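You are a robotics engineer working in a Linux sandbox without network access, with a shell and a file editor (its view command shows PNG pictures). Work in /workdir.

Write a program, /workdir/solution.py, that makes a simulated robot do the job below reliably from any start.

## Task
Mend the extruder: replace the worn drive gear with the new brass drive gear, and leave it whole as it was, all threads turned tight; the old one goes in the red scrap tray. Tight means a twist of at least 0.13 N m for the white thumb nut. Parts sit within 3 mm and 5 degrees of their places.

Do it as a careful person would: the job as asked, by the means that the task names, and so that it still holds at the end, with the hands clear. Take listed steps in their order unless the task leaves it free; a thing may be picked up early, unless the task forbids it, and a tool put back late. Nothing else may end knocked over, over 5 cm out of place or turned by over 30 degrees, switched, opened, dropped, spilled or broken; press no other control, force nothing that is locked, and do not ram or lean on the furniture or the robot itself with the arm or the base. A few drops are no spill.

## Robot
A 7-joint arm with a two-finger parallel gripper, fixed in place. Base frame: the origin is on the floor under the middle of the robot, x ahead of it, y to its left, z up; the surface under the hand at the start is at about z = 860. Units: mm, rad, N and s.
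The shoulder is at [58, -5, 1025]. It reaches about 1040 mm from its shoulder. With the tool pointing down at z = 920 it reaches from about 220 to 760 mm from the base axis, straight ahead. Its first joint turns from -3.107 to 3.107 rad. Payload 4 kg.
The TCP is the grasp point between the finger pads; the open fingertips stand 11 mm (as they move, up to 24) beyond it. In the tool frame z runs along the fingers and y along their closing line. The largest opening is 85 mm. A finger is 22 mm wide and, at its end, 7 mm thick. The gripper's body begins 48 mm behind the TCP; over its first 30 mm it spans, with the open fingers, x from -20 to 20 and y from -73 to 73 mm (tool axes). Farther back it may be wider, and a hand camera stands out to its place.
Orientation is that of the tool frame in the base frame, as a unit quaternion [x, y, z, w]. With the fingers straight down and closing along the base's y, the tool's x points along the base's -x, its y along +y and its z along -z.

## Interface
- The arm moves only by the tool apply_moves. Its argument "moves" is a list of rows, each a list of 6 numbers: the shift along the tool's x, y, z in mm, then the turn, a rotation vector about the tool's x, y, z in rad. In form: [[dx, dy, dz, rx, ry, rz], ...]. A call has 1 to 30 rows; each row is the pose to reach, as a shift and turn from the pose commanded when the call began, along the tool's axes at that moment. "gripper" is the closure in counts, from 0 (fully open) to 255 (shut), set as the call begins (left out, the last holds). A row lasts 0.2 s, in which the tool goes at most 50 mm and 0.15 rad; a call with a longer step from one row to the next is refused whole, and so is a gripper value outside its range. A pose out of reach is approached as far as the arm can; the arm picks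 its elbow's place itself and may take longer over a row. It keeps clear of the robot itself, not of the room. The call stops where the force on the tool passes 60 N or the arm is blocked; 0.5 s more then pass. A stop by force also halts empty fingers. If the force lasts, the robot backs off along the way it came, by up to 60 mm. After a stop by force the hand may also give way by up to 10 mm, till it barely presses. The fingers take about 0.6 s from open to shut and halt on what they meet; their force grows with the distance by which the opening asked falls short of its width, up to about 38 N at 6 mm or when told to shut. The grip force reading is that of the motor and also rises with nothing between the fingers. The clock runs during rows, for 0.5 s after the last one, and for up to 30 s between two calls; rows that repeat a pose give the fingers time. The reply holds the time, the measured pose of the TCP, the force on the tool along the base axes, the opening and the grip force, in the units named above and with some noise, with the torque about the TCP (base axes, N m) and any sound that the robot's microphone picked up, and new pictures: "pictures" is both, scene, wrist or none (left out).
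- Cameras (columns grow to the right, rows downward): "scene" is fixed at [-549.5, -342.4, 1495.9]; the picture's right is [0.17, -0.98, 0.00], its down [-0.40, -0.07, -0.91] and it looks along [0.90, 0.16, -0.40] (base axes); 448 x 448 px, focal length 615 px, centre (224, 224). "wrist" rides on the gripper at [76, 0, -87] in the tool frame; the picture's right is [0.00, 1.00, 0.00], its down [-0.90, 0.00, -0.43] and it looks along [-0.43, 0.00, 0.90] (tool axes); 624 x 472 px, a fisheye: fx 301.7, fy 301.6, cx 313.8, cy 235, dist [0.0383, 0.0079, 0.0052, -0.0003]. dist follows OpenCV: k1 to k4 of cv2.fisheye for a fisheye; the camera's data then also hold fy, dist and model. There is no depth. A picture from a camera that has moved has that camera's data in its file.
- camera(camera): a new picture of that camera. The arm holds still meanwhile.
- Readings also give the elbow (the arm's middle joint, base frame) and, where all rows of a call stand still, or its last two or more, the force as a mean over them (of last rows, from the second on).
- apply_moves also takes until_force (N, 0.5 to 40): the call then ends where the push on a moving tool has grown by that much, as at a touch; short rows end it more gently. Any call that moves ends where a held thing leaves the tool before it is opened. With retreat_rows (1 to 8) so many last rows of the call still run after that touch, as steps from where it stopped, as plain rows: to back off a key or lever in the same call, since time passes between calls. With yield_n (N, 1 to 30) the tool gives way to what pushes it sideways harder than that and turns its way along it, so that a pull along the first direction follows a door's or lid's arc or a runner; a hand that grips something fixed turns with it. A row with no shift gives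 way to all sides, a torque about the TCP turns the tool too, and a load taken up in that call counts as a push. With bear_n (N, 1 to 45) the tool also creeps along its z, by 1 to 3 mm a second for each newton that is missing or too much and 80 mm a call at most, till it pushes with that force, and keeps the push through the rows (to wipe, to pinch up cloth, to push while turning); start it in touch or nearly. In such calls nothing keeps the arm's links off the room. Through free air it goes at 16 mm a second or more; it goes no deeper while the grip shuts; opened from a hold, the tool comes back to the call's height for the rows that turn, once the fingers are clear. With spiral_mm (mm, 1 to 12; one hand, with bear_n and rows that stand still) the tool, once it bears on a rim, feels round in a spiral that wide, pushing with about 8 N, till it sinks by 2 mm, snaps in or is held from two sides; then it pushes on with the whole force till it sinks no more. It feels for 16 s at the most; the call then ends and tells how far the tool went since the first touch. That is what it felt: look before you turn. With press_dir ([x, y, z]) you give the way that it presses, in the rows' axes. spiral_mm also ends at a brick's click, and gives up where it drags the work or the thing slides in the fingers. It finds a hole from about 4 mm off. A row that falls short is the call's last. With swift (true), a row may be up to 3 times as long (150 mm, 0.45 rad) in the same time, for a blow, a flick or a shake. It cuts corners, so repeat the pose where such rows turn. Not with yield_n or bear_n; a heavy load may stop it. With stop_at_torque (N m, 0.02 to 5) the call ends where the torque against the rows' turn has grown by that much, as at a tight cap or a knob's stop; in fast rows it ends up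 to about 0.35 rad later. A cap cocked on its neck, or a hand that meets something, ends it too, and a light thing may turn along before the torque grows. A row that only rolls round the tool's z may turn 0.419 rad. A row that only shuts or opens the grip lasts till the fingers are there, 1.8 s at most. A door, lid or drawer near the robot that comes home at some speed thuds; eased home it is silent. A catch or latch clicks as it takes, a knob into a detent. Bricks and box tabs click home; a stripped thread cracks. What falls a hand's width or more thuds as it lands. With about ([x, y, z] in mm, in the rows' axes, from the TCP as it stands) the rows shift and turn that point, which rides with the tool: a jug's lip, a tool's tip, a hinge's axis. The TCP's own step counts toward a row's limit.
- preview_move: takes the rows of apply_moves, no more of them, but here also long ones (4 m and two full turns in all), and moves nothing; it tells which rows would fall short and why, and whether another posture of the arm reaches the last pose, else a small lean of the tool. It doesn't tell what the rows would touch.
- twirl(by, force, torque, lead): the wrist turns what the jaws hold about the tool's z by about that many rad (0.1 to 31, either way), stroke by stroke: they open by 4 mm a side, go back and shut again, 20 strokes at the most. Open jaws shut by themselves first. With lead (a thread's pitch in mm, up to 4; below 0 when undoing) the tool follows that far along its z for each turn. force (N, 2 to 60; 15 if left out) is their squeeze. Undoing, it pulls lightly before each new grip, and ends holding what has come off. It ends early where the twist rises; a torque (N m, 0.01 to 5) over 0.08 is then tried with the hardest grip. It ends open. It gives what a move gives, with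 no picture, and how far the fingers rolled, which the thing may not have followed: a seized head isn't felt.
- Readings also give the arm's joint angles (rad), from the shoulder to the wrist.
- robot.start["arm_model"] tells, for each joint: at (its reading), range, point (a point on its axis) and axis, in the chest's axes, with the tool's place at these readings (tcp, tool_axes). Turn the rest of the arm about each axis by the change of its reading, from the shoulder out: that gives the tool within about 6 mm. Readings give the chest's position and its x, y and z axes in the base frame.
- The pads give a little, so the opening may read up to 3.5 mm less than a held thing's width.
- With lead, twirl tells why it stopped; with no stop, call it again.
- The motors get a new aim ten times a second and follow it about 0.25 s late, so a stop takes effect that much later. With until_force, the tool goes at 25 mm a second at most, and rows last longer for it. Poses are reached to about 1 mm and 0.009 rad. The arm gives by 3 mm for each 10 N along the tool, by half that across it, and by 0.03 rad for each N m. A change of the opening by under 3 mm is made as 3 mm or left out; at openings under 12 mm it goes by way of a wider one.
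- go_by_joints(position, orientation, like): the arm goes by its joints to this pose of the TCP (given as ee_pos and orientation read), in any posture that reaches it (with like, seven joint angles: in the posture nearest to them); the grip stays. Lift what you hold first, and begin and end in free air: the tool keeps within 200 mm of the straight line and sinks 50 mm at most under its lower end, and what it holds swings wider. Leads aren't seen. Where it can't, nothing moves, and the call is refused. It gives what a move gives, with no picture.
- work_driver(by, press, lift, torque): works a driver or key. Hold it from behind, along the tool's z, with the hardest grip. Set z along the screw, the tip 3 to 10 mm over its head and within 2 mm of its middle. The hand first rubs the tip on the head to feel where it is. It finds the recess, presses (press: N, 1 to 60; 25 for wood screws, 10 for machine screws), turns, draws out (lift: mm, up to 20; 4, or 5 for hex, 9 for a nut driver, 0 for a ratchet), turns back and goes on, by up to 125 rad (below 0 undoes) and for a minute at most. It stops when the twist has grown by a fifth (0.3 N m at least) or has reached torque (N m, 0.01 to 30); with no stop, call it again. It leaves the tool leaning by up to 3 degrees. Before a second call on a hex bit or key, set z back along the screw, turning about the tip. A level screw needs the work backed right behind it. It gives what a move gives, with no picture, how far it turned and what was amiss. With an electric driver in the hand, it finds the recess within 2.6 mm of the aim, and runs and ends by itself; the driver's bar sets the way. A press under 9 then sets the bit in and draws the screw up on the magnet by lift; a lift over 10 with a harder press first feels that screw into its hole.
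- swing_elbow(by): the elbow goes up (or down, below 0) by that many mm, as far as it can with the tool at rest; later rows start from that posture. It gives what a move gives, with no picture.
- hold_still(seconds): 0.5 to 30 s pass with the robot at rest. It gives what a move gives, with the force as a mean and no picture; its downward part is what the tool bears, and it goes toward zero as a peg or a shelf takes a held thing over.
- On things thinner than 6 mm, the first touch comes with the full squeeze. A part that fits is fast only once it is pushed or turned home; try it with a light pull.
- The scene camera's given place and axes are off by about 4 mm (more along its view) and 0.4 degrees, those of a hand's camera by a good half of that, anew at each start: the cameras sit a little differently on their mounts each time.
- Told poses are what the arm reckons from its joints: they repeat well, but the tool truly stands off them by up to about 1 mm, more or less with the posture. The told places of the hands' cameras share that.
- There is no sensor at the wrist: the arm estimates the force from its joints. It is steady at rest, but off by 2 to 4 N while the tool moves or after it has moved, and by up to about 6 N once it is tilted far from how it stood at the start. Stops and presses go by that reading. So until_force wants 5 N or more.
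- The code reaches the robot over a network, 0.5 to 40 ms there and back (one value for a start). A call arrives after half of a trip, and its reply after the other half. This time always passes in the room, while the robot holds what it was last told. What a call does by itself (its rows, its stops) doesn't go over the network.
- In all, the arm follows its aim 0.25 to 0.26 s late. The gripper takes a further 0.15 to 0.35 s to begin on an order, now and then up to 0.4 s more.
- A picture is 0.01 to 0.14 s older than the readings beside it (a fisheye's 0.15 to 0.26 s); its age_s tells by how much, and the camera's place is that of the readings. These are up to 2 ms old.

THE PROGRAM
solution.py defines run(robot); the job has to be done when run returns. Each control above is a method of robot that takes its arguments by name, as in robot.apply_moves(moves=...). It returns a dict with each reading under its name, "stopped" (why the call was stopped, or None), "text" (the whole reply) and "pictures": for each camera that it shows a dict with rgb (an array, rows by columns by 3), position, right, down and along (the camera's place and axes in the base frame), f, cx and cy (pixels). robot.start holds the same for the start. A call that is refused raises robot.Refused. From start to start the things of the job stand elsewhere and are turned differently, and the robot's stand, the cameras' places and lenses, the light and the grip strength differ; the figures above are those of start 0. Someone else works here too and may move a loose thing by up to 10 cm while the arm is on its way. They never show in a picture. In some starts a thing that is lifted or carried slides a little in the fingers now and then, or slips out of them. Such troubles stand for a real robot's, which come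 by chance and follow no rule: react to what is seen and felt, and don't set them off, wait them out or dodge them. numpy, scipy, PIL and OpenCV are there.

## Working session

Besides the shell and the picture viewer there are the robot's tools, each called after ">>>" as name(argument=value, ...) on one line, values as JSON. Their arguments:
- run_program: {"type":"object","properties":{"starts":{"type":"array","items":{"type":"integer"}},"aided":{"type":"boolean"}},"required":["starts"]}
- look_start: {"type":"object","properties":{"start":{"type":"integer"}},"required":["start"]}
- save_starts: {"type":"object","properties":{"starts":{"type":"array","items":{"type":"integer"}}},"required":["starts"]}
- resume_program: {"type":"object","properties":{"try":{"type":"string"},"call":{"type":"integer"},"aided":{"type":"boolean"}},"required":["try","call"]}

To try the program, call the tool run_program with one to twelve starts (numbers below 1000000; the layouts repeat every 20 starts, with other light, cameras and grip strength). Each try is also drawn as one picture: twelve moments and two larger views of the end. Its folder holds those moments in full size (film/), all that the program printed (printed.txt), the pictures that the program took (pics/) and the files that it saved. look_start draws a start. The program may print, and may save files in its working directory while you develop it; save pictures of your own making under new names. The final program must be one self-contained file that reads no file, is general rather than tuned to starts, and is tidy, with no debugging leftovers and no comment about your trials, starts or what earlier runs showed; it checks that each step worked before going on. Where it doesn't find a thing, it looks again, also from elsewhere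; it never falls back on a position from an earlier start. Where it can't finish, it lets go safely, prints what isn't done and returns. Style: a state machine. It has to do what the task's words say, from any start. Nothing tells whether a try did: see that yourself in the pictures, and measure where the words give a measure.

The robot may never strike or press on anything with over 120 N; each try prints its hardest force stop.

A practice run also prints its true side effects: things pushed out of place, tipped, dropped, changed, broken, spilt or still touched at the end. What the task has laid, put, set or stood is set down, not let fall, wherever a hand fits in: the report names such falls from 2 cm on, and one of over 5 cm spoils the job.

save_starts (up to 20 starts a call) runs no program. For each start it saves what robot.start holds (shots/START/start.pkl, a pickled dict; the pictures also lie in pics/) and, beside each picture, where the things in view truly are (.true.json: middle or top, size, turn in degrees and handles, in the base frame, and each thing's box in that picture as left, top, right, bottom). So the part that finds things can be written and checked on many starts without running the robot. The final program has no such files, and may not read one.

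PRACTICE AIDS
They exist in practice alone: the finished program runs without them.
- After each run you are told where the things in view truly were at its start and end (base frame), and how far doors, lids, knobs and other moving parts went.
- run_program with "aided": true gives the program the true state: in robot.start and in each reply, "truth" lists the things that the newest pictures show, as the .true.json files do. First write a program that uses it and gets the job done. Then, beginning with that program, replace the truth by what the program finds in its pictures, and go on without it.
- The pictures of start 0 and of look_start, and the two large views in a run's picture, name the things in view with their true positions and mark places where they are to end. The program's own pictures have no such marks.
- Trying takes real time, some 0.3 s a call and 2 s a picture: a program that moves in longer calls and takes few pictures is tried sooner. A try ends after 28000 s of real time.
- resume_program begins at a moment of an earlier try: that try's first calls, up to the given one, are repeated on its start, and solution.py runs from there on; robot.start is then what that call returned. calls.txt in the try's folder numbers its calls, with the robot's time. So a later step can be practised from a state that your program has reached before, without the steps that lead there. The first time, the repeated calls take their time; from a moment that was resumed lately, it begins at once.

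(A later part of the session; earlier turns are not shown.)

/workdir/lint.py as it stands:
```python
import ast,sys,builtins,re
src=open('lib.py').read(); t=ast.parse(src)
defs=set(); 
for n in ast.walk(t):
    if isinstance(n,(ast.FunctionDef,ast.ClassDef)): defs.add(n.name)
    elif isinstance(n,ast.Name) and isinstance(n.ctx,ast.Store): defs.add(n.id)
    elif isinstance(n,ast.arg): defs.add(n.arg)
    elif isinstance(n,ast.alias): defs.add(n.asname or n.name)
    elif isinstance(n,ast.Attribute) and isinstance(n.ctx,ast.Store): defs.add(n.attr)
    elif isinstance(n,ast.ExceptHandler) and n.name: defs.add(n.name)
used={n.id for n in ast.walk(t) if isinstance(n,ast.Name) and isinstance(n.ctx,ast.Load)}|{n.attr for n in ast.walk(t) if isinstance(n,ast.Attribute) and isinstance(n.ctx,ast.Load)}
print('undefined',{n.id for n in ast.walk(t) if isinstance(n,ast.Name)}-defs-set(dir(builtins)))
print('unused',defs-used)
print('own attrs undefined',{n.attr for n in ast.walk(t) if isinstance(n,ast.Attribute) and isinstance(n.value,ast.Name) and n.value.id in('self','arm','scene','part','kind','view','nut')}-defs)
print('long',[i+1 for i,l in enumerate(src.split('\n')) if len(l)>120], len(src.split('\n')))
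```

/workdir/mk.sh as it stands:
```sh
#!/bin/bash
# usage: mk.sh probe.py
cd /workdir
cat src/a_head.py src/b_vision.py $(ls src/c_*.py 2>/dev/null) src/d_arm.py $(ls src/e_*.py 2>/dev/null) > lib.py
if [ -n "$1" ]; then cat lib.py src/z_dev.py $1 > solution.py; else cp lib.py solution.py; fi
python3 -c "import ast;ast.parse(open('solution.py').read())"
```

```bash
cd /workdir && cat src/a_head.py src/d_arm.py src/e_1scene.py
```

```text
"""Mend the extruder: swap its worn drive gear for the brass one.

Lengths are in mm, angles in rad, forces in N. A pose is [x, y, z, yaw] in the base frame, z being
the height of the thing's top face.
"""
from collections import Counter
from contextlib import suppress
from copy import copy
from enum import Enum
from itertools import product

import cv2
import numpy as np
from scipy import ndimage
from scipy.optimize import least_squares
from scipy.spatial import cKDTree
from scipy.spatial.transform import Rotation

# Heights of the bench and of the kit's faces over it.
BENCH = 860.0
MAT_TOP = BENCH + 9
TRAY_FLOOR, TRAY_RIM = MAT_TOP + 4, MAT_TOP + 24
BASE_TOP, PLATE_TOP = MAT_TOP + 12, MAT_TOP + 54
GEAR_TOP, COVER_TOP, STUD_TOP, NUT_TOP = PLATE_TOP + 16, PLATE_TOP + 26, PLATE_TOP + 37, PLATE_TOP + 39
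# Places along the extruder's plate, from its middle.
STUD_X, SHAFT_X, IDLER_X = 36.0, 10.0, 12.5



# ---------------------------------------------------------------- the arm

SHOULDER = np.array([60.0, 0.0, 1025.0])
WRIST_BACK = 310.0


class Trouble(Exception):
    """A step didn't work."""


class Unclear(Trouble):
    """The held part doesn't look as it should."""


class Dropped(Trouble):
    """The held part has left the fingers."""


def hand_turn(yaw, tilt=0.0):
    return Rotation.from_euler("ZY", [yaw, tilt]) * FINGERS_DOWN


def counts(opening):
    return int(round(np.interp(opening, [0, 18.1, 27.9, 45.1, 65.1, 85.3], [255, 200, 170, 120, 60, 0])))


def at_height(point, z):
    return np.array([point[0], point[1], z], float)


def spare_reach(place):
    """How much farther out the arm could hold the TCP, with the fingers down."""
    offset = np.asarray(place)[..., :3] - SHOULDER
    return np.sqrt(730.0 ** 2 - (offset[..., 2] + WRIST_BACK) ** 2) - np.hypot(offset[..., 0], offset[..., 1])


def azimuth(place):
    return np.arctan2(place[..., 1] - SHOULDER[1], place[..., 0] - SHOULDER[0])


def within_reach(place):
    return place[:3] + min(spare_reach(place), 0) * heading(azimuth(place))


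def wrist_angle(yaw, place):
    """How far a yaw of the hand at a place is from the middle of the wrist's range."""
    return wrap(yaw - azimuth(place) + np.pi)


class Arm:
    """Works with the fingers down, or tilted toward its yaw; its camera is on the opposite side."""

    def __init__(self, robot):
        self.robot = robot
        self.gains, self.mount = np.ones(3), np.zeros(6)
        self.held_width = None
        self.read(robot.start)

    def read(self, reply):
        self.place = np.array(reply["ee_pos"], float)
        self.turn = Rotation.from_quat(reply["orientation"])
        self.yaw, self.tilt, _ = (self.turn * FINGERS_DOWN.inv()).as_euler("ZYX").tolist()
        self.pose = np.r_[self.place, self.yaw]
        self.opening = float(reply["grip_width"])
        self.twist = float(reply["ft_torque"][2])
        self.wrist = float(reply["joint angles"][6])
        if self.held_width and self.opening < self.held_width - 6:
            self.held_width = None
            raise Dropped("it slipped out of the fingers")
        return reply

    def send(self, rows, **options):
        """Run rows; true if something stopped them."""
        rows = [[float(value) for value in row] for row in rows]
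        return bool(self.read(self.robot.apply_moves(moves=rows, **options))["stopped"])

    def row(self, place, yaw, tilt):
        back = self.turn.inv()
        return np.r_[back.apply(place - self.place), (back * hand_turn(yaw, tilt)).as_rotvec()]

    def roll_to(self, yaw, place):
        """The roll that leads to a yaw at a place without passing the wrist's limit."""
        short = wrap(yaw - self.yaw)
        wanted = wrist_angle(yaw, place) - self.wrist
        return short + 2 * np.pi * round((wanted - short) / (2 * np.pi))

    def path(self, place, yaw, tilt):
        """Poses along the straight way to a pose, a row apart."""
        roll = 0.0 if yaw is None else self.roll_to(yaw, place)
        count = int(np.ceil(max(np.linalg.norm(place - self.place) / 35, np.hypot(roll, tilt - self.tilt) / 0.13, 1)))
        return np.linspace([*self.pose, self.tilt], [*place, self.yaw + roll, tilt], count + 1)[1:]

    def go(self, place, yaw=None, tilt=0.0, **options):
        """A straight move through free air."""
        place = np.array(place[:3], float)
        path = self.path(place, yaw, tilt)
        for done in range(0, len(path), 30):
            if self.send([self.row(p[:3], p[3], p[4]) for p in path[done:done + 30]], **options):
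                raise Trouble("the arm was stopped on its way")
        if np.linalg.norm(self.place - place) > 5 or abs(wrap(self.yaw - path[-1, 3])) + abs(self.tilt - tilt) > 0.1:
            raise Trouble("the arm fell short of its aim")

    def settle(self, place, yaw, tilt=0.0):
        """Go to a pose and take out most of what the joints' friction leaves."""
        self.go(place, yaw, tilt)
        for _ in range(3):
            if apart(self.place, place) < 0.45 and abs(wrap(self.yaw - yaw)) < 0.01:
                break
            self.send([0.6 * self.row(place[:3], yaw, tilt)])

    def shift(self, places, **options):
        """Go through these places without turning."""
        return self.send([np.r_[self.turn.inv().apply(place - self.place), 0, 0, 0] for place in places], **options)

    def rise_to(self, z):
        if z > self.place[2] + 1:
            places = np.linspace(self.place, at_height(self.place, z), int((z - self.place[2]) / 25) + 2)
            self.shift([within_reach(place) for place in places[1:]])
        if self.place[2] < z - 5:
            raise Trouble("the arm can't rise here")

    def feel_to(self, z, force=6.0):
        """Creep up or down to a height, or till something resists; true if something did."""
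        for _ in range(3):
            before = self.place[2]
            count = int(np.clip(np.ceil(abs(z - before) / 1.8), 1, 30))
            if not self.shift(np.linspace(self.place, at_height(self.place, z), count + 1)[1:], until_force=force):
                return False
            if abs(self.place[2] - before) < 1.5 or abs(self.place[2] - z) < 6:
                break
        return True

    def roll(self, angles, **options):
        """Turn clockwise, as seen from above, through these angles."""
        return self.send([[0, 0, 0, 0, 0, angle] for angle in angles], **options)

    def open(self, opening):
        self.held_width = None
        self.send([np.zeros(6)], gripper=counts(opening))

    def grip(self, width, wider=2.5):
        self.send([np.zeros(6)], gripper=255)
        if not -2.5 <= self.opening - width <= wider:
            raise Trouble("the fingers didn't close on it")
        self.held_width = width

    def twirl(self, **options):
        self.held_width = None
        return self.read(self.robot.twirl(**options))

    def swing_to(self, place, yaw):
        """Go by the joints, into a posture with the elbow up and the wrist free to turn."""
        like = [azimuth(place), 0.2, 0.0, 1.3, 0.0, 1.6, wrist_angle(yaw, place)]
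        self.read(self.robot.go_by_joints(position=place.tolist(), like=[float(q) for q in like],
                                          orientation=hand_turn(yaw).as_quat().tolist()))

    def look(self):
        self.read(self.robot.hold_still(seconds=0.5))
        picture = self.robot.camera(camera="wrist")["pictures"]["wrist"]
        return View(picture, self.gains, self.mount, self.place, self.turn, self.opening)


# ---------------------------------------------------------------- what stands where

class Part:
    """A part of the extruder; of the kinds that it can look like, the first is the upright one."""

    def __init__(self, name, kinds, seat_x, seat_top, mounted=True):
        self.name, self.kinds, self.kind = name, kinds, kinds[0]
        self.seat_x, self.seat_top = seat_x, seat_top
        self.opening = self.kind.width + 13
        self.mounted, self.raised = mounted, 0.0
        self.pose = self.last_seen = self.slant = None
        self.finished = self.hemmed_in = False
        self.misses = 0

    @property
    def depth(self):
        return self.kind.depth

    def lose(self, last_seen):
        self.mounted, self.last_seen, self.kind = False, last_seen, self.kinds[0]
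        self.pose = self.slant = None


def underside(boxes):
    """Points that cover level boxes, each given as x from, x to, half its width in y, z."""
    return np.array([(x, y, z) for x0, x1, half, z in boxes
                     for x in np.linspace(x0, x1, int((x1 - x0) / 9) + 2)
                     for y in np.linspace(-half, half, int(2 * half / 9) + 2)])


def hand_underside(opening):
    half = opening / 2
    return underside([(-11, 11, half + 9, -fingertip(opening)), (-14, 14, half + 24, -8), (-20, 20, half + 34, 18),
                      (-22, 22, 70, 44), (-40, 40, 45, 76), (-105, -40, 45, 68)])


def load_underside(part):
    kind = part.kind
    return underside([(-kind.length / 2, kind.length / 2, kind.width / 2, -part.depth - kind.height)])


def line_of_sight(part):
    """Points that must be free for the hand's camera to see the held part."""
    near, half = -part.kind.length / 2, part.kind.width / 2
    return np.linspace([(near, y, -part.depth) for y in (-half, 0, half)], [(-76, 0, 87)] * 3, 10)[2:].reshape(-1, 3)


class Scene:
    """The kit as last seen. The board's y points away from the robot, to the leaflet."""

    def __init__(self):
        self.board = self.body = self.tray = None
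        self.clutter = np.zeros((0, 2))
        self.nuts = [Part("first thumb nut", [NUT, *FALLEN_NUTS], -STUD_X, NUT_TOP),
                     Part("second thumb nut", [NUT, *FALLEN_NUTS], STUD_X, NUT_TOP)]
        self.cover = Part("cover", [COVER], 0.0, COVER_TOP)
        self.worn = Part("worn gear", [WORN_GEAR, FALLEN_WORN_GEAR], 0.0, GEAR_TOP)
        self.brass = Part("brass gear", [BRASS_GEAR, FALLEN_BRASS_GEAR], 0.0, GEAR_TOP, mounted=False)
        self.parts = [*self.nuts, self.cover, self.worn, self.brass]

    def due(self):
        """The next part that has to get to its place."""
        return next((part for part in (self.worn, self.brass, self.cover, *self.nuts) if not part.finished), None)

    def on_body(self, x, z, y=0.0):
        return np.r_[at_height(outward(self.body, [x, y, 0]), z), self.body[3]]

    def on_board(self, x, y, z):
        return np.r_[at_height(outward(self.board, [x, y, 0]), z), self.board[3]]

    def seat(self, part):
        return self.on_body(part.seat_x, part.seat_top)

    def measure_body(self, view):
        """The extruder's pose by the edges of its plate, and their share."""
        if self.cover.mounted:
            view = view.without(outward(self.seat(self.cover), COVER.hull))
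        return fit([view], PLATE_SHAPE, self.body)

    def over_board(self, points, margin=0.0):
        return MAT.distance(inward(self.board, points)) < margin

    def near_board(self, points):
        return self.over_board(points, 45)

    def blocks(self, without=None):
        """What stands on the bench, as boxes: pose of the top face, half length, half width."""
        yield self.board, 280, 90
        yield self.on_body(0, BASE_TOP), 60, 42
        yield self.on_body(0, PLATE_TOP), 47, 23
        yield self.on_body(0, GEAR_TOP + 3), 9, 58
        yield self.on_body(0, GEAR_TOP + 2), 24, 11
        if self.cover.mounted:
            yield self.seat(self.cover), 47, 17
        for nut in self.nuts:
            half = 11.5 if nut.mounted else 5
            yield self.seat(nut), half, half
        if self.tray is not None:
            yield self.tray - [0, 0, TRAY_RIM - TRAY_FLOOR, 0], 45, 37.5
            for side in (-1, 1):
                yield np.r_[outward(self.tray, [side * 43.5, 0, 0]), self.tray[3]], 1.5, 37.5
                yield np.r_[outward(self.tray, [0, side * 36, 0]), self.tray[3]], 45, 1.5
        for part in self.parts:
            if part.pose is not None and part is not without:
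                yield part.pose, part.kind.length / 2, part.kind.width / 2

    def ground(self, points, margin=0.0, without=None):
        """The height of the highest thing within a margin of each point."""
        behind = inward(self.board, points)[..., 1] + margin - 105
        height = BENCH + np.clip(2.3 * behind, 0, 245)
        for pose, half_x, half_y in self.blocks(without):
            near = box_distance(inward(pose, points), half_x, half_y) < margin
            height = np.where(near, np.maximum(height, pose[2]), height)
        return height

    def lowest(self, places, yaw, points, margin, without=None):
        """The lowest TCP, over each place, at which these points of the hand touch nothing."""
        spread = np.asarray(places)[..., None, :3] + turned(points, yaw)
        cluttered = np.isfinite(cKDTree(self.clutter).query(spread[..., :2], distance_upper_bound=margin / 2 + 3)[0])
        heights = np.maximum(self.ground(spread, margin, without), cluttered * (MAT_TOP + 10))
        return np.max(heights - points[:, 2], axis=-1)

    def note_clutter(self, views):
        """Note where none of the views shows bare mat, though no part is known to stand there."""
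        points = grid_about(self.board, 290, 3)
        points = points[self.over_board(points, -3) & (self.ground(points, 4) == MAT_TOP)][None]
        bare = np.zeros(points.shape[1], bool)
        for view in views:
            rgb, shown = view.colours(points)[0] + 4, view.shows(points)[0]
            if shown.sum() > 100:
                ratio = rgb / np.median(rgb[shown], axis=0)
                bare |= shown & (np.ptp(ratio, axis=1) < 0.2 * ratio.max(1)) & (ratio.min(1) < 1.35)
        self.clutter = points[0, ~bare, :2]

    def free_place(self, part, points, turns, reachable):
        """A pose of the hand near the extruder at which the lowest of its points is on bare mat, and all have room."""
        z = MAT_TOP - points[:, 2].min()
        low = points[z + points[:, 2] < MAT_TOP + 1]
        places = grid_about(at_height(self.board, z), 290, 8).reshape(-1, 3)
        places = places[self.over_board(places, -20) & (spare_reach(places + 80 * UP) > 5)]
        costs = np.linalg.norm(places - at_height(self.body, z), axis=1)
        for other in self.parts:
            if other.pose is not None and other is not part:
                costs += 3 * np.maximum(45 - other.kind.distance(inward(other.pose, places)), 0)
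        for margin in (12, 8, 5):
            choices = []
            for rank, yaw in enumerate(self.board[3] + np.radians(turns)):
                free = self.over_board(places[:, None] + turned(low, yaw), 8 - margin).all(1) & reachable(places, yaw)
                free[free] = self.lowest(places[free], yaw, points, margin, part) < z + 0.1
                choices += [(cost + 50 * rank, *place, yaw) for cost, place in zip(costs[free], places[free])]
            if choices:
                return np.array(min(choices)[1:])
        raise Trouble("there is no free place on the mat")

    def parking_place(self, part):
        points = np.vstack([load_underside(part), hand_underside(part.opening), line_of_sight(part)])
        return self.free_place(part, points, (0, -90, 90, 180),
                               lambda places, yaw: np.abs(wrist_angle(yaw, places)) < 2.7)

    def tilting_place(self, part, tilt):
        """A place where the hand can tilt away from the leaflet, with its wrist clear of the shoulder."""
        hand = np.vstack([hand_underside(part.opening), underside([(38, 46, 46, z) for z in range(130, 340, 25)])])
        points = np.vstack([tilted(hand, tilt), tilted(hand, tilt / 2) + 20 * UP, hand + 20 * UP])

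        def reachable(places, yaw):
            wrists = places + turned(tilted(WRIST_BACK * UP, tilt), yaw)
            return (self.over_board(places, -35) & (np.linalg.norm(wrists - SHOULDER, axis=1) > 280)
                    & (np.abs(wrist_angle(yaw, places)) < 2.1))

        return self.free_place(part, points, (-90, -60, -120, -30, -150), reachable)

    def grasp_yaw(self, part):
        """The first of the yaws that fit a loose part at which the open hand has room, else the best."""
        place = part.pose[:3] + part.depth * UP
        hand = hand_underside(part.opening)
        step = 60 if part.kind is BRASS_GEAR else 30 if part.kind.round else 180
        yaws = part.pose[3] + np.radians(sorted(range(step - 180, 181, step), key=abs))
        yaws = yaws[np.abs(wrist_angle(yaws, place)) < 2.8]
        for points, margin in ((np.vstack([hand, line_of_sight(part)]), 5), (hand, 5), (hand, 2), (hand, -1)):
            for yaw in yaws:
                if self.lowest(place, yaw, points, margin, part) < place[2] + 0.5:
                    return yaw
        return min(yaws, key=lambda yaw: self.lowest(place, yaw, hand, -1, part))

    def slant_grasp(self, middle, turn, offset):
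        """How to take the slanted cover with the fingers down, about so far from its middle if there is room.

        Gives the hand's pose, its opening, and the height from which it has to feel its way down.
        """
        along = turn.apply([1, 0, 0])
        yaw = azimuth(middle) + np.pi + wrap(np.arctan2(along[1], along[0]) - azimuth(middle), np.pi)
        edges = turned(turn.apply(list(product([0], (-17, 17), (-4, 4)))), -yaw)
        opening = np.ptp(edges[:, 1]) + 11
        offsets = np.linspace(-42, 42, 15)
        places = middle + np.outer(offsets, along) + (edges[:, 2].min() + fingertip(opening) - 2) * UP
        room = np.maximum(self.lowest(places, yaw, hand_underside(opening), 0, self.cover), places[:, 2])
        best = np.argmin(room - places[:, 2] + 0.15 * np.abs(offsets - offset))
        return np.r_[at_height(places[best], max(places[best, 2], room[best] - 45)), yaw], opening, room[best] + 20

    def find_loose(self, part, views, near, reach):
        """Note where the part is, on whatever level face, and which way up; true if it was found."""
        twins = [p for p in self.parts if p is not part and p.kinds[0].shape is part.kinds[0].shape]
        taken = [self.seat(p) if p.mounted else p.last_seen if p.pose is None else p.pose for p in twins]

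        def allowed(tops):
            free = self.near_board(tops) & (np.abs(self.ground(tops, 0, part) - floor) < 0.5)
            for pose in taken:
                free &= np.linalg.norm(tops - pose[:3], axis=-1) > 15
            rays = np.array([np.linspace(tops, view.place, 30) for view in views])
            return free & (self.ground(rays, 0, part) < rays[..., 2]).all(1).any(0)

        part.pose, part.kind, best = None, part.kinds[0], 0.0
        for kind, floor in product(part.kinds, (MAT_TOP, BENCH, TRAY_FLOOR, BASE_TOP, PLATE_TOP, COVER_TOP)):
            # A fallen nut's faint edges would also fit the room's floor, beyond the rim of the bench.
            if best < 0.8 and not (kind in FALLEN_NUTS and floor == BENCH):
                pose, share = kind.find(views, np.r_[near[:2], floor + kind.height, near[3]], reach, allowed)
                score = share - 0.04 * (kind.lean > 0) - 0.04 * (floor != MAT_TOP)
                if score > best:
                    part.pose, part.kind, best = pose, kind, score
        return part.pose is not None
```

```bash
cd /workdir && ./mk.sh "dev.py p15.py" && python3 lint.py
```

```text
undefined set()
unused {'screw_down', 'survey', 'calibrate', 'unscrew', 'choose', 'pick_up', 'recover', 'tighten', 'scrap', 'search', 'inspect', 'turn_up', 'lay_flat', '_', 'put_on', 'give_up', 'lift_off'}
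own attrs undefined set()
long [] 1522
```

>>> run_program(starts=[0,1,2,3,4,5,6,8,11,12,13,14], aided=true)

```text
start 0: the program ran to its end; ended at 958 s after 356 calls; force stops 0; side effects: ext cover is still touched; picture: runs/034_start0/film.png
truly, at the start (base frame, mm): extruder body middle [607.0, -134.0, 914.0], turned -125.0 degrees; brass drive gear middle [438.0, -268.0, 877.0], turned -135.0 degrees; extruder cover middle [614.0, -138.0, 945.0], turned -125.0 degrees; white thumb nut middle [634.0, -108.0, 955.0], turned -125.0 degrees; white thumb nut middle [593.0, -168.0, 955.0], turned -125.0 degrees; worn drive gear middle [619.0, -130.0, 931.0], turned -125.0 degrees; red scrap tray top [388.0, -360.0, 873.0], turned -135.0 degrees; scrap tray middle [388.0, -360.0, 881.0], turned -135.0 degrees; extruder kit board middle [541.0, -209.0, 868.0], turned -135.0 degrees; extruder leaflet middle [691.0, -337.0, 980.0], turned -135.0 degrees; amplifier board middle [523.0, -509.0, 865.0], turned -135.0 degrees; relay board middle [463.0, -569.0, 865.0], turned -135.0 degrees
truly, at the end (base frame, mm): extruder body middle [607.0, -132.0, 914.0], turned -125.0 degrees; brass drive gear middle [438.0, -268.0, 877.0], turned -135.0 degrees; idler bearing middle [606.0, -147.0, 931.0], turned -125.0 degrees; extruder cover middle [494.0, -281.0, 873.0], turned -135.0 degrees; white thumb nut middle [525.0, -177.0, 875.0], turned -136.0 degrees; white thumb nut middle [653.0, -49.0, 875.0], turned -135.0 degrees; worn drive gear middle [619.0, -128.0, 931.0], turned -125.0 degrees; red scrap tray top [388.0, -359.0, 873.0], turned -135.0 degrees; extruder kit board middle [541.0, -209.0, 868.0], turned -135.0 degrees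; scrap tray middle [388.0, -359.0, 881.0], turned -135.0 degrees; extruder leaflet middle [691.0, -337.0, 980.0], turned -135.0 degrees; amplifier board middle [523.0, -509.0, 865.0], turned -135.0 degrees; relay board middle [463.0, -569.0, 865.0], turned -135.0 degrees; iron lead middle [635.0, -578.0, 867.0]; soldering station heat dial middle [693.0, -622.0, 898.0], turned to 0.0 degrees (shut 0.0, open 140.0); motor test stand flywheel middle [890.0, -168.0, 920.0], turned to -0.0 degrees (shut 0.0, open 360.0)
truly, parts that move: motor test stand flywheel turns from 0 (shut) to 360 (open) degrees: -0 at the start, -0 to -0 on the way, -0 at the end; bench supply power button slides from 0 (shut) to 2 (open) mm: -0 at the start, -0 to -0 on the way, -0 at the end; cell tester test button slides from 0 (shut) to 2 (open) mm: -0 at the start, -0 to -0 on the way, -0 at the end; soldering station heat dial turns from 0 (shut) to 140 (open) degrees: 0 at the start, 0 to 0 on the way, 0 at the end; soldering station power button slides from 0 (shut) to 2 (open) mm: -0 at the start, -0 to -0 on the way, -0 at the end
LIFT_OFF, cover: it slipped out of the fingers
PICK_UP, cover: it slipped out of the fingers
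PICK_UP, cover: it slipped out of the fingers
PICK_UP, cover: the fingers met something on the way down

start 1: the program ran to its end; ended at 846 s after 266 calls; force stops 0; side effects: none; picture: runs/034_start1/film.png
truly, at the start (base frame, mm): extruder body middle [461.0, -266.0, 914.0], turned -145.0 degrees; brass drive gear middle [376.0, -315.0, 877.0], turned -135.0 degrees; idler bearing middle [455.0, -280.0, 931.0], turned -145.0 degrees; extruder cover middle [466.0, -273.0, 945.0], turned -145.0 degrees; white thumb nut middle [495.0, -252.0, 955.0], turned -145.0 degrees; white thumb nut middle [436.0, -293.0, 955.0], turned -145.0 degrees; worn drive gear middle [474.0, -267.0, 931.0], turned -145.0 degrees; red scrap tray top [327.0, -408.0, 873.0], turned -135.0 degrees; extruder kit board middle [478.0, -255.0, 868.0], turned -135.0 degrees; extruder leaflet middle [612.0, -399.0, 980.0], turned -135.0 degrees; potentiometer middle [835.0, -97.0, 873.0], turned -35.0 degrees
truly, at the end (base frame, mm): extruder body middle [461.0, -267.0, 914.0], turned -145.0 degrees; brass drive gear middle [376.0, -315.0, 877.0], turned -135.0 degrees; idler bearing middle [456.0, -280.0, 931.0], turned -145.0 degrees; extruder cover middle [565.0, -158.0, 886.0], turned 135.0 degrees; white thumb nut middle [525.0, -206.0, 875.0], turned -135.0 degrees; white thumb nut middle [429.0, -367.0, 875.0], turned -134.0 degrees; worn drive gear middle [474.0, -267.0, 931.0], turned -145.0 degrees; extruder kit board middle [478.0, -255.0, 868.0], turned -135.0 degrees; extruder leaflet middle [612.0, -399.0, 980.0], turned -135.0 degrees; scrap tray middle [327.0, -407.0, 881.0], turned -135.0 degrees; cross screwdriver middle [856.0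, 64.0, 875.0], turned -20.0 degrees
truly, parts that move: motor test stand flywheel turns from 0 (shut) to 360 (open) degrees: -0 at the start, -0 to -0 on the way, -0 at the end; cell tester test button slides from 0 (shut) to 2 (open) mm: -0 at the start, -0 to -0 on the way, -0 at the end; soldering station power button slides from 0 (shut) to 2 (open) mm: -0 at the start, -0 to -0 on the way, -0 at the end; cell tester spring contact slides from 0 (shut) to 4 (open) mm: -0 at the start, -0 to -0 on the way, -0 at the end; bench supply volts dial turns from 0 (shut) to 180 (open) degrees: 0 at the start, 0 to 0 on the way, 0 at the end
LIFT_OFF, cover: it slipped out of the fingers
SEARCH, cover: the arm can't rise here

start 2: the program ran to its end; ended at 1060 s after 387 calls; force stops 0; side effects: none; picture: runs/034_start2/film.png
truly, at the start (base frame, mm): extruder body middle [557.0, -236.0, 914.0], turned -146.0 degrees; brass drive gear middle [470.0, -298.0, 877.0], turned -135.0 degrees; idler bearing middle [551.0, -249.0, 931.0], turned -146.0 degrees; extruder cover middle [561.0, -242.0, 945.0], turned -146.0 degrees; white thumb nut middle [591.0, -222.0, 955.0], turned -146.0 degrees; white thumb nut middle [532.0, -263.0, 955.0], turned -146.0 degrees; worn drive gear middle [570.0, -237.0, 931.0], turned -146.0 degrees; red scrap tray top [420.0, -389.0, 873.0], turned -135.0 degrees
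truly, at the end (base frame, mm): extruder body middle [557.0, -236.0, 914.0], turned -145.0 degrees; brass drive gear middle [470.0, -298.0, 877.0], turned -135.0 degrees; idler bearing middle [552.0, -249.0, 931.0], turned -145.0 degrees; extruder cover middle [684.0, -197.0, 873.0], turned -136.0 degrees; white thumb nut middle [641.0, -147.0, 875.0], turned -124.0 degrees; worn drive gear middle [570.0, -236.0, 931.0], turned -145.0 degrees; red scrap tray top [420.0, -389.0, 873.0], turned -135.0 degrees; extruder kit board middle [573.0, -238.0, 868.0], turned -135.0 degrees; extruder leaflet middle [726.0, -372.0, 980.0], turned -135.0 degrees; motor test stand middle [933.0, -212.0, 897.0], turned -135.0 degrees; scrap tray middle [420.0, -389.0, 881.0], turned -135.0 degrees; amplifier board middle [559.0, -544.0, 865.0], turned -135.0 degrees
truly, parts that move: motor test stand flywheel turns from 0 (shut) to 360 (open) degrees: -0 at the start, -0 to -0 on the way, -0 at the end; cell tester test button slides from 0 (shut) to 2 (open) mm: -0 at the start, -0 to -0 on the way, -0 at the end; soldering station power button slides from 0 (shut) to 2 (open) mm: -0 at the start, -0 to -0 on the way, -0 at the end
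LIFT_OFF, cover: it slipped out of the fingers
PICK_UP, cover: it slipped out of the fingers
PICK_UP, first thumb nut: the fingers met something on the way down
PICK_UP, cover: the fingers met something on the way down
LAY_FLAT, cover: the fingers didn't close on it
LAY_FLAT, cover: the fingers didn't close on it

start 3: the program ran to its end; ended at 804 s after 230 calls; force stops 0; side effects: ext cover is still touched; picture: runs/034_start3/film.png
truly, at the start (base frame, mm): extruder body middle [506.0, -239.0, 914.0], turned -125.0 degrees; brass drive gear middle [366.0, -324.0, 877.0], turned -137.0 degrees; extruder cover middle [512.0, -243.0, 945.0], turned -125.0 degrees; white thumb nut middle [533.0, -214.0, 955.0], turned -125.0 degrees; white thumb nut middle [491.0, -272.0, 955.0], turned -125.0 degrees; red scrap tray top [314.0, -414.0, 873.0], turned -137.0 degrees; extruder kit board middle [470.0, -266.0, 868.0], turned -137.0 degrees; scrap tray middle [314.0, -414.0, 881.0], turned -137.0 degrees
truly, at the end (base frame, mm): extruder body middle [506.0, -239.0, 914.0], turned -125.0 degrees; brass drive gear middle [366.0, -324.0, 877.0], turned -136.0 degrees; idler bearing middle [506.0, -253.0, 931.0], turned -125.0 degrees; extruder cover middle [605.0, -114.0, 941.0], turned -47.0 degrees; white thumb nut middle [552.0, -158.0, 875.0], turned -138.0 degrees; white thumb nut middle [599.0, -202.0, 875.0], turned -138.0 degrees; worn drive gear middle [518.0, -235.0, 931.0], turned -125.0 degrees; red scrap tray top [314.0, -414.0, 873.0], turned -136.0 degrees; potentiometer middle [747.0, -40.0, 873.0], turned -13.0 degrees; extruder kit board middle [470.0, -266.0, 868.0], turned -136.0 degrees; motor test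 stand flywheel middle [819.0, -239.0, 920.0], turned to -0.0 degrees (shut 0.0, open 360.0); motor test stand middle [827.0, -247.0, 897.0], turned -135.0 degrees; extruder leaflet middle [620.0, -408.0, 980.0], turned -135.0 degrees; cross screwdriver middle [856.0, 64.0, 875.0], turned -20.0 degrees; cell tester middle [969.0, -78.0, 877.0], turned -135.0 degrees; scrap tray middle [314.0, -414.0, 881.0], turned -136.0 degrees
truly, parts that move: motor test stand flywheel turns from 0 (shut) to 360 (open) degrees: -0 at the start, -0 to -0 on the way, -0 at the end; cell tester test button slides from 0 (shut) to 2 (open) mm: -0 at the start, -0 to -0 on the way, -0 at the end; bench supply power button slides from 0 (shut) to 2 (open) mm: -0 at the start, -0 to -0 on the way, -0 at the end; fume extractor fan turns from 0 (shut) to 360 (open) degrees: -0 at the start, -0 to -0 on the way, -0 at the end; cell tester spring contact slides from 0 (shut) to 4 (open) mm: -0 at the start, -0 to -0 on the way, -0 at the end
LIFT_OFF, cover: it slipped out of the fingers
LAY_FLAT, cover: there is no free place on the mat

start 4: the program ran to its end; ended at 1107 s after 390 calls; force stops 0; side effects: ext cover is still touched; picture: runs/034_start4/film.png
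truly, at the start (base frame, mm): extruder body middle [640.0, -252.0, 914.0], turned -143.0 degrees; brass drive gear middle [455.0, -373.0, 877.0], turned -137.0 degrees; idler bearing middle [634.0, -266.0, 931.0], turned -143.0 degrees; extruder cover middle [644.0, -258.0, 945.0], turned -143.0 degrees; white thumb nut middle [673.0, -237.0, 955.0], turned -143.0 degrees; white thumb nut middle [615.0, -280.0, 955.0], turned -143.0 degrees; worn drive gear middle [652.0, -252.0, 931.0], turned -143.0 degrees; red scrap tray top [403.0, -463.0, 873.0], turned -137.0 degrees; scrap tray middle [403.0, -463.0, 881.0], turned -137.0 degrees; extruder kit board middle [559.0, -315.0, 868.0], turned -137.0 degrees
truly, at the end (base frame, mm): extruder body middle [639.0, -252.0, 914.0], turned -143.0 degrees; brass drive gear middle [496.0, -291.0, 877.0], turned -137.0 degrees; idler bearing middle [634.0, -266.0, 931.0], turned -143.0 degrees; extruder cover middle [530.0, -371.0, 873.0], turned -137.0 degrees; white thumb nut middle [552.0, -283.0, 875.0], turned -158.0 degrees; white thumb nut middle [711.0, -179.0, 875.0], turned -143.0 degrees; worn drive gear middle [652.0, -252.0, 931.0], turned -143.0 degrees; extruder kit board middle [559.0, -315.0, 868.0], turned -137.0 degrees; scrap tray middle [403.0, -463.0, 881.0], turned -137.0 degrees; extruder leaflet middle [691.0, -479.0, 980.0], turned -135.0 degrees; relay board middle [463.0, -711.0, 865.0], turned -135.0 degrees
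truly, parts that move: motor test stand flywheel turns from 0 (shut) to 360 (open) degrees: -0 at the start, -0 to -0 on the way, -0 at the end; cell tester test button slides from 0 (shut) to 2 (open) mm: -0 at the start, -0 to -0 on the way, -0 at the end; cell tester spring contact slides from 0 (shut) to 4 (open) mm: -0 at the start, -0 to -0 on the way, -0 at the end; bench supply volts dial turns from 0 (shut) to 180 (open) degrees: 0 at the start, 0 to 0 on the way, 0 at the end
LIFT_OFF, cover: it slipped out of the fingers
PICK_UP, cover: it slipped out of the fingers
LAY_FLAT, cover: the fingers didn't close on it
RECOVER, cover: the arm can't rise here

start 5: the program ran to its end; ended at 805 s after 208 calls; force stops 0; side effects: none; picture: runs/034_start5/film.png
truly, at the start (base frame, mm): extruder body middle [650.0, -132.0, 914.0], turned -170.0 degrees; brass drive gear middle [502.0, -249.0, 877.0], turned -136.0 degrees; idler bearing middle [639.0, -142.0, 931.0], turned -170.0 degrees; extruder cover middle [652.0, -140.0, 945.0], turned -170.0 degrees; white thumb nut middle [687.0, -133.0, 955.0], turned -170.0 degrees; white thumb nut middle [616.0, -146.0, 955.0], turned -170.0 degrees; worn drive gear middle [662.0, -138.0, 931.0], turned -170.0 degrees; red scrap tray top [452.0, -341.0, 873.0], turned -136.0 degrees; scrap tray middle [452.0, -341.0, 881.0], turned -136.0 degrees
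truly, at the end (base frame, mm): extruder body middle [650.0, -133.0, 914.0], turned -170.0 degrees; brass drive gear middle [502.0, -249.0, 877.0], turned -136.0 degrees; idler bearing middle [640.0, -142.0, 931.0], turned -170.0 degrees; extruder cover middle [524.0, -182.0, 886.0], turned 44.0 degrees; white thumb nut middle [677.0, -46.0, 875.0], turned -136.0 degrees; white thumb nut middle [589.0, -214.0, 875.0], turned -131.0 degrees; worn drive gear middle [662.0, -138.0, 931.0], turned -170.0 degrees; red scrap tray top [452.0, -340.0, 873.0], turned -136.0 degrees; extruder kit board middle [606.0, -190.0, 868.0], turned -136.0 degrees; scrap tray middle [452.0, -340.0, 881.0], turned -136.0 degrees; extruder leaflet middle [761.0, -337.0, 980.0], turned -135.0 degrees; amplifier board middle [594.0, -509.0, 865.0], turned -135.0 degrees; relay board middle [534.0, -569.0, 865.0], turned -135.0 degrees; iron lead middle [706.0, -578.0, 867.0]
truly, parts that move: motor test stand flywheel turns from 0 (shut) to 360 (open) degrees: -0 at the start, -0 to -0 on the way, -0 at the end; soldering station power button slides from 0 (shut) to 2 (open) mm: -0 at the start, -0 to -0 on the way, -0 at the end; fume extractor fan turns from 0 (shut) to 360 (open) degrees: -0 at the start, -0 to -0 on the way, -0 at the end
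LIFT_OFF, cover: it slipped out of the fingers
LAY_FLAT, cover: there is no free place on the mat
PARK, cover: there is no free place on the mat
PARK, cover: there is no free place on the mat
PARK, cover: there is no free place on the mat
PARK, cover: there is no free place on the mat
PARK, cover: there is no free place on the mat
PARK, cover: there is no free place on the mat
PARK, cover: there is no free place on the mat
PARK, cover: there is no free place on the mat

start 6: the program ran to its end; ended at 903 s after 309 calls; force stops 0; side effects: ext cover is still touched; picture: runs/034_start6/film.png
truly, at the start (base frame, mm): extruder body middle [549.0, -147.0, 914.0], turned -137.0 degrees; brass drive gear middle [418.0, -207.0, 877.0], turned -135.0 degrees; idler bearing middle [545.0, -161.0, 931.0], turned -137.0 degrees; extruder cover middle [554.0, -152.0, 945.0], turned -137.0 degrees; white thumb nut middle [580.0, -128.0, 955.0], turned -137.0 degrees; white thumb nut middle [528.0, -177.0, 955.0], turned -137.0 degrees; worn drive gear middle [562.0, -146.0, 931.0], turned -137.0 degrees; red scrap tray top [369.0, -299.0, 873.0], turned -135.0 degrees; extruder kit board middle [520.0, -146.0, 868.0], turned -135.0 degrees; scrap tray middle [369.0, -299.0, 881.0], turned -135.0 degrees; extruder leaflet middle [655.0, -302.0, 980.0], turned -135.0 degrees
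truly, at the end (base frame, mm): extruder body middle [550.0, -147.0, 914.0], turned -136.0 degrees; brass drive gear middle [414.0, -206.0, 877.0], turned -135.0 degrees; idler bearing middle [546.0, -161.0, 931.0], turned -135.0 degrees; extruder cover middle [640.0, 13.0, 873.0], turned -135.0 degrees; white thumb nut middle [615.0, -90.0, 875.0], turned -136.0 degrees; white thumb nut middle [576.0, -50.0, 875.0], turned -140.0 degrees; worn drive gear middle [562.0, -145.0, 931.0], turned -136.0 degrees; red scrap tray top [369.0, -299.0, 873.0], turned -135.0 degrees; potentiometer middle [820.0, -24.0, 873.0], turned -17.0 degrees; extruder kit board middle [520.0, -146.0, 868.0], turned -135.0 degrees; motor test stand flywheel middle [854.0, -133.0, 920.0], turned to -0.0 degrees (shut 0.0, open 360.0); motor test stand middle [863.0, -141.0, 897.0], turned -135.0 degrees; cross screwdriver middle [891.0, 170.0, 875.0], turned -20.0 degrees; extruder leaflet middle [655.0, -302.0, 980.0], turned -135.0 degrees; cell tester middle [1004.0, 28.0, 877.0], turned -135.0 degrees; scrap tray middle [369.0, -299.0, 881.0], turned -135.0 degrees
truly, parts that move: motor test stand flywheel turns from 0 (shut) to 360 (open) degrees: -0 at the start, -0 to -0 on the way, -0 at the end; fume extractor power button slides from 0 (shut) to 2 (open) mm: -0 at the start, -0 to -0 on the way, -0 at the end; cell tester test button slides from 0 (shut) to 2 (open) mm: -0 at the start, -0 to -0 on the way, -0 at the end; cell tester spring contact slides from 0 (shut) to 4 (open) mm: -0 at the start, -0 to -0 on the way, -0 at the end
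LIFT_OFF, cover: it slipped out of the fingers
PICK_UP, cover: it slipped out of the fingers
LAY_FLAT, cover: it slipped out of the fingers
PICK_UP, cover: the fingers met something on the way down

start 8: the program ran to its end; ended at 729 s after 205 calls; force stops 0; side effects: none; picture: runs/034_start8/film.png
truly, at the start (base frame, mm): extruder body middle [572.0, -124.0, 914.0], turned -133.0 degrees; brass drive gear middle [429.0, -191.0, 877.0], turned -136.0 degrees; extruder cover middle [578.0, -129.0, 945.0], turned -133.0 degrees; white thumb nut middle [603.0, -103.0, 955.0], turned -133.0 degrees; white thumb nut middle [553.0, -155.0, 955.0], turned -133.0 degrees; worn drive gear middle [585.0, -122.0, 931.0], turned -133.0 degrees; red scrap tray top [378.0, -282.0, 873.0], turned -136.0 degrees; scrap tray middle [378.0, -282.0, 881.0], turned -136.0 degrees; terminal block middle [389.0, -551.0, 867.0], turned 25.0 degrees; relay board middle [463.0, -498.0, 865.0], turned -135.0 degrees
truly, at the end (base frame, mm): extruder body middle [572.0, -124.0, 914.0], turned -133.0 degrees; brass drive gear middle [429.0, -191.0, 877.0], turned -136.0 degrees; idler bearing middle [569.0, -138.0, 931.0], turned -133.0 degrees; extruder cover middle [577.0, -87.0, 927.0], turned -132.0 degrees; white thumb nut middle [637.0, -67.0, 875.0], turned -135.0 degrees; white thumb nut middle [486.0, -157.0, 875.0], turned -136.0 degrees; worn drive gear middle [584.0, -121.0, 931.0], turned -133.0 degrees; red scrap tray top [378.0, -282.0, 873.0], turned -136.0 degrees; scrap tray middle [378.0, -282.0, 881.0], turned -136.0 degrees; relay board middle [463.0, -498.0, 865.0], turned -135.0 degrees; terminal block middle [389.0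, -551.0, 867.0], turned 25.0 degrees; amplifier board middle [523.0, -438.0, 865.0], turned -135.0 degrees; extruder kit board middle [533.0, -133.0, 868.0], turned -136.0 degrees; pasted board middle [354.0, -636.0, 865.0], turned -140.0 degrees; extruder leaflet middle [691.0, -266.0, 980.0], turned -135.0 degrees; solder reel middle [485.0, -626.0, 874.0], turned -45.0 degrees
truly, parts that move: motor test stand flywheel turns from 0 (shut) to 360 (open) degrees: -0 at the start, -0 to -0 on the way, -0 at the end; cell tester test button slides from 0 (shut) to 2 (open) mm: -0 at the start, -0 to -0 on the way, -0 at the end; bench supply power button slides from 0 (shut) to 2 (open) mm: -0 at the start, -0 to -0 on the way, -0 at the end
LIFT_OFF, cover: it slipped out of the fingers
SEARCH, cover: it isn't to be seen

start 11: the program ran to its end; ended at 952 s after 357 calls; force stops 0; side effects: none; picture: runs/034_start11/film.png
truly, at the start (base frame, mm): extruder body middle [546.0, -149.0, 914.0], turned -144.0 degrees; brass drive gear middle [397.0, -305.0, 877.0], turned -133.0 degrees; idler bearing middle [540.0, -162.0, 931.0], turned -144.0 degrees; extruder cover middle [550.0, -155.0, 945.0], turned -144.0 degrees; white thumb nut middle [579.0, -133.0, 955.0], turned -144.0 degrees; white thumb nut middle [521.0, -176.0, 955.0], turned -144.0 degrees; worn drive gear middle [558.0, -149.0, 931.0], turned -144.0 degrees; red scrap tray top [352.0, -399.0, 873.0], turned -133.0 degrees; scrap tray middle [352.0, -399.0, 881.0], turned -133.0 degrees; extruder kit board middle [497.0, -240.0, 868.0], turned -133.0 degrees; extruder leaflet middle [655.0, -372.0, 980.0], turned -135.0 degrees; amplifier board middle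 [488.0, -544.0, 865.0], turned -135.0 degrees
truly, at the end (base frame, mm): extruder body middle [545.0, -148.0, 914.0], turned -144.0 degrees; brass drive gear middle [397.0, -305.0, 877.0], turned -133.0 degrees; idler bearing middle [540.0, -162.0, 931.0], turned -143.0 degrees; extruder cover middle [623.0, -267.0, 869.0], turned -117.0 degrees; white thumb nut middle [458.0, -192.0, 875.0], turned -135.0 degrees; white thumb nut middle [609.0, -72.0, 875.0], turned -132.0 degrees; worn drive gear middle [558.0, -148.0, 931.0], turned -143.0 degrees; extruder leaflet middle [673.0, -388.0, 980.0], turned -136.0 degrees; extruder kit board middle [497.0, -240.0, 868.0], turned -133.0 degrees; motor test stand flywheel middle [854.0, -203.0, 920.0], turned to -0.0 degrees (shut 0.0, open 360.0); motor test stand middle [863.0, -212.0, 897.0], turned -135.0 degrees; test lead middle [896.0, -307.0, 880.0]; test lead middle [918.0, -286.0, 880.0]; scrap tray middle [352.0, -399.0, 881.0], turned -133.0 degrees; amplifier board middle [488.0, -544.0, 865.0], turned -135.0 degrees; fume extractor fan middle [849.0, -565.0, 952.0], turned to -0.0 degrees (shut 0.0, open 360.0)
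truly, parts that move: motor test stand flywheel turns from 0 (shut) to 360 (open) degrees: -0 at the start, -0 to -0 on the way, -0 at the end; cell tester test button slides from 0 (shut) to 2 (open) mm: -0 at the start, -0 to -0 on the way, -0 at the end; fume extractor fan turns from 0 (shut) to 360 (open) degrees: -0 at the start, -0 to -0 on the way, -0 at the end; soldering station heat dial turns from 0 (shut) to 140 (open) degrees: 0 at the start, 0 to 0 on the way, 0 at the end; bench supply power button slides from 0 (shut) to 2 (open) mm: -0 at the start, -0 to -0 on the way, -0 at the end
LIFT_OFF, cover: it slipped out of the fingers
PICK_UP, cover: the fingers met something on the way down
PICK_UP, cover: it slipped out of the fingers
LAY_FLAT, cover: the fingers didn't close on it
LAY_FLAT, cover: the fingers didn't close on it
LAY_FLAT, cover: the fingers didn't close on it
LAY_FLAT, cover: the fingers didn't close on it

start 12: the program ran to its end; ended at 635 s after 141 calls; force stops 0; side effects: ext cover on the floor; picture: runs/034_start12/film.png
truly, at the start (base frame, mm): extruder body middle [456.0, -102.0, 914.0], turned -143.0 degrees; brass drive gear middle [354.0, -193.0, 877.0], turned -136.0 degrees; extruder cover middle [461.0, -108.0, 945.0], turned -143.0 degrees; white thumb nut middle [490.0, -87.0, 955.0], turned -143.0 degrees; white thumb nut middle [432.0, -130.0, 955.0], turned -143.0 degrees; worn drive gear middle [469.0, -102.0, 931.0], turned -143.0 degrees; red scrap tray top [303.0, -283.0, 873.0], turned -136.0 degrees; extruder kit board middle [458.0, -135.0, 868.0], turned -136.0 degrees
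truly, at the end (base frame, mm): extruder body middle [456.0, -102.0, 914.0], turned -143.0 degrees; brass drive gear middle [354.0, -193.0, 877.0], turned -136.0 degrees; idler bearing middle [450.0, -116.0, 931.0], turned -143.0 degrees; white thumb nut middle [530.0, -54.0, 875.0], turned -140.0 degrees; white thumb nut middle [418.0, -199.0, 875.0], turned -140.0 degrees; worn drive gear middle [468.0, -102.0, 931.0], turned -143.0 degrees; red scrap tray top [302.0, -284.0, 873.0], turned -136.0 degrees; scrap tray middle [302.0, -284.0, 881.0], turned -136.0 degrees; amplifier board middle [417.0, -474.0, 865.0], turned -135.0 degrees; relay board middle [357.0, -534.0, 865.0], turned -135.0 degrees; terminal block middle [283.0, -587.0, 867.0], turned 25.0 degrees; extruder leaflet middle [585.0, -301.0, 980.0], turned -135.0 degrees; extruder kit board middle [458.0, -135.0, 868.0], turned -136.0 degrees; iron lead middle [529.0, -543.0, 867.0]; solder reel middle [379.0, -661.0, 874.0], turned -45.0 degrees; pasted board middle [248.0, -672.0, 865.0], turned -140.0 degrees
truly, parts that move: motor test stand flywheel turns from 0 (shut) to 360 (open) degrees: -0 at the start, -0 to -0 on the way, -0 at the end; cell tester test button slides from 0 (shut) to 2 (open) mm: -0 at the start, -0 to -0 on the way, -0 at the end; cell tester spring contact slides from 0 (shut) to 4 (open) mm: -0 at the start, -0 to -0 on the way, -0 at the end
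LIFT_OFF, cover: it slipped out of the fingers
SEARCH, cover: it isn't to be seen

start 13: the program ran to its end; ended at 975 s after 334 calls; force stops 0; side effects: none; picture: runs/034_start13/film.png
truly, at the start (base frame, mm): extruder body middle [654.0, -188.0, 914.0], turned -138.0 degrees; brass drive gear middle [469.0, -292.0, 877.0], turned -137.0 degrees; idler bearing middle [650.0, -202.0, 931.0], turned -138.0 degrees; extruder cover middle [659.0, -194.0, 945.0], turned -138.0 degrees; white thumb nut middle [686.0, -169.0, 955.0], turned -138.0 degrees; white thumb nut middle [633.0, -218.0, 955.0], turned -138.0 degrees; worn drive gear middle [667.0, -187.0, 931.0], turned -138.0 degrees; red scrap tray top [416.0, -382.0, 873.0], turned -137.0 degrees
truly, at the end (base frame, mm): extruder body middle [654.0, -188.0, 914.0], turned -137.0 degrees; brass drive gear middle [469.0, -292.0, 877.0], turned -137.0 degrees; idler bearing middle [651.0, -201.0, 931.0], turned -137.0 degrees; extruder cover middle [653.0, -199.0, 964.0], turned -139.0 degrees; white thumb nut middle [561.0, -219.0, 875.0], turned -130.0 degrees; white thumb nut middle [598.0, -284.0, 875.0], turned -139.0 degrees; worn drive gear middle [667.0, -186.0, 931.0], turned -137.0 degrees; red scrap tray top [417.0, -382.0, 873.0], turned -137.0 degrees; scrap tray middle [417.0, -382.0, 881.0], turned -137.0 degrees; amplifier board middle [523.0, -580.0, 865.0], turned -135.0 degrees; relay board middle [463.0, -640.0, 865.0], turned -135.0 degrees; extruder kit board middle [574.0, -236.0, 868.0], turned -137.0 degrees; terminal block middle [389.0, -693.0, 867.0], turned 25.0 degrees; extruder leaflet middle [691.0, -408.0, 980.0], turned -135.0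 degrees; pasted board middle [354.0, -778.0, 865.0], turned -140.0 degrees; iron lead middle [635.0, -649.0, 867.0]
truly, parts that move: motor test stand flywheel turns from 0 (shut) to 360 (open) degrees: -0 at the start, -0 to -0 on the way, -0 at the end; cell tester test button slides from 0 (shut) to 2 (open) mm: -0 at the start, -0 to -0 on the way, -0 at the end; cell tester spring contact slides from 0 (shut) to 4 (open) mm: -0 at the start, -0 to -0 on the way, -0 at the end; bench supply volts dial turns from 0 (shut) to 180 (open) degrees: 0 at the start, 0 to 0 on the way, 0 at the end
LIFT_OFF, cover: it slipped out of the fingers
PICK_UP, first thumb nut: the fingers didn't close on it
PICK_UP, cover: it slipped out of the fingers
SEARCH, cover: it isn't to be seen

start 14: the program ran to its end; ended at 848 s after 298 calls; force stops 0; side effects: ext cover is still touched; picture: runs/034_start14/film.png
truly, at the start (base frame, mm): extruder body middle [589.0, -312.0, 914.0], turned -125.0 degrees; brass drive gear middle [455.0, -382.0, 877.0], turned -137.0 degrees; idler bearing middle [589.0, -326.0, 931.0], turned -125.0 degrees; extruder cover middle [596.0, -316.0, 945.0], turned -125.0 degrees; white thumb nut middle [617.0, -287.0, 955.0], turned -125.0 degrees; white thumb nut middle [575.0, -346.0, 955.0], turned -125.0 degrees; worn drive gear middle [602.0, -308.0, 931.0], turned -125.0 degrees; red scrap tray top [403.0, -472.0, 873.0], turned -137.0 degrees; extruder kit board middle [559.0, -324.0, 868.0], turned -137.0 degrees
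truly, at the end (base frame, mm): extruder body middle [589.0, -312.0, 914.0], turned -125.0 degrees; brass drive gear middle [455.0, -381.0, 877.0], turned -137.0 degrees; idler bearing middle [589.0, -326.0, 931.0], turned -125.0 degrees; extruder cover middle [687.0, -164.0, 873.0], turned 43.0 degrees; white thumb nut middle [648.0, -244.0, 875.0], turned -139.0 degrees; white thumb nut middle [503.0, -356.0, 875.0], turned -137.0 degrees; worn drive gear middle [602.0, -308.0, 931.0], turned -125.0 degrees; red scrap tray top [403.0, -472.0, 873.0], turned -137.0 degrees; extruder kit board middle [560.0, -324.0, 868.0], turned -137.0 degrees; motor test stand flywheel middle [925.0, -274.0, 920.0], turned to -0.0 degrees (shut 0.0, open 360.0); extruder leaflet middle [726.0, -443.0, 980.0], turned -135.0 degrees; motor test stand middle [933.0, -282.0, 897.0], turned -135.0 degrees; cross screwdriver middle [962.0, 29.0, 875.0], turned -20.0 degrees; cell tester middle [1075.0, -113.0, 877.0], turned -135.0 degrees; scrap tray middle [403.0, -472.0, 881.0], turned -137.0 degrees
truly, parts that move: motor test stand flywheel turns from 0 (shut) to 360 (open) degrees: -0 at the start, -0 to -0 on the way, -0 at the end; soldering station heat dial turns from 0 (shut) to 140 (open) degrees: 0 at the start, 0 to 0 on the way, 0 at the end; cell tester test button slides from 0 (shut) to 2 (open) mm: -0 at the start, -0 to -0 on the way, -0 at the end; cell tester spring contact slides from 0 (shut) to 4 (open) mm: -0 at the start, -0 to -0 on the way, -0 at the end
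LIFT_OFF, cover: it slipped out of the fingers
SEARCH, cover: the arm can't rise here
PICK_UP, cover: it slipped out of the fingers
PICK_UP, cover: the fingers met something on the way down
```

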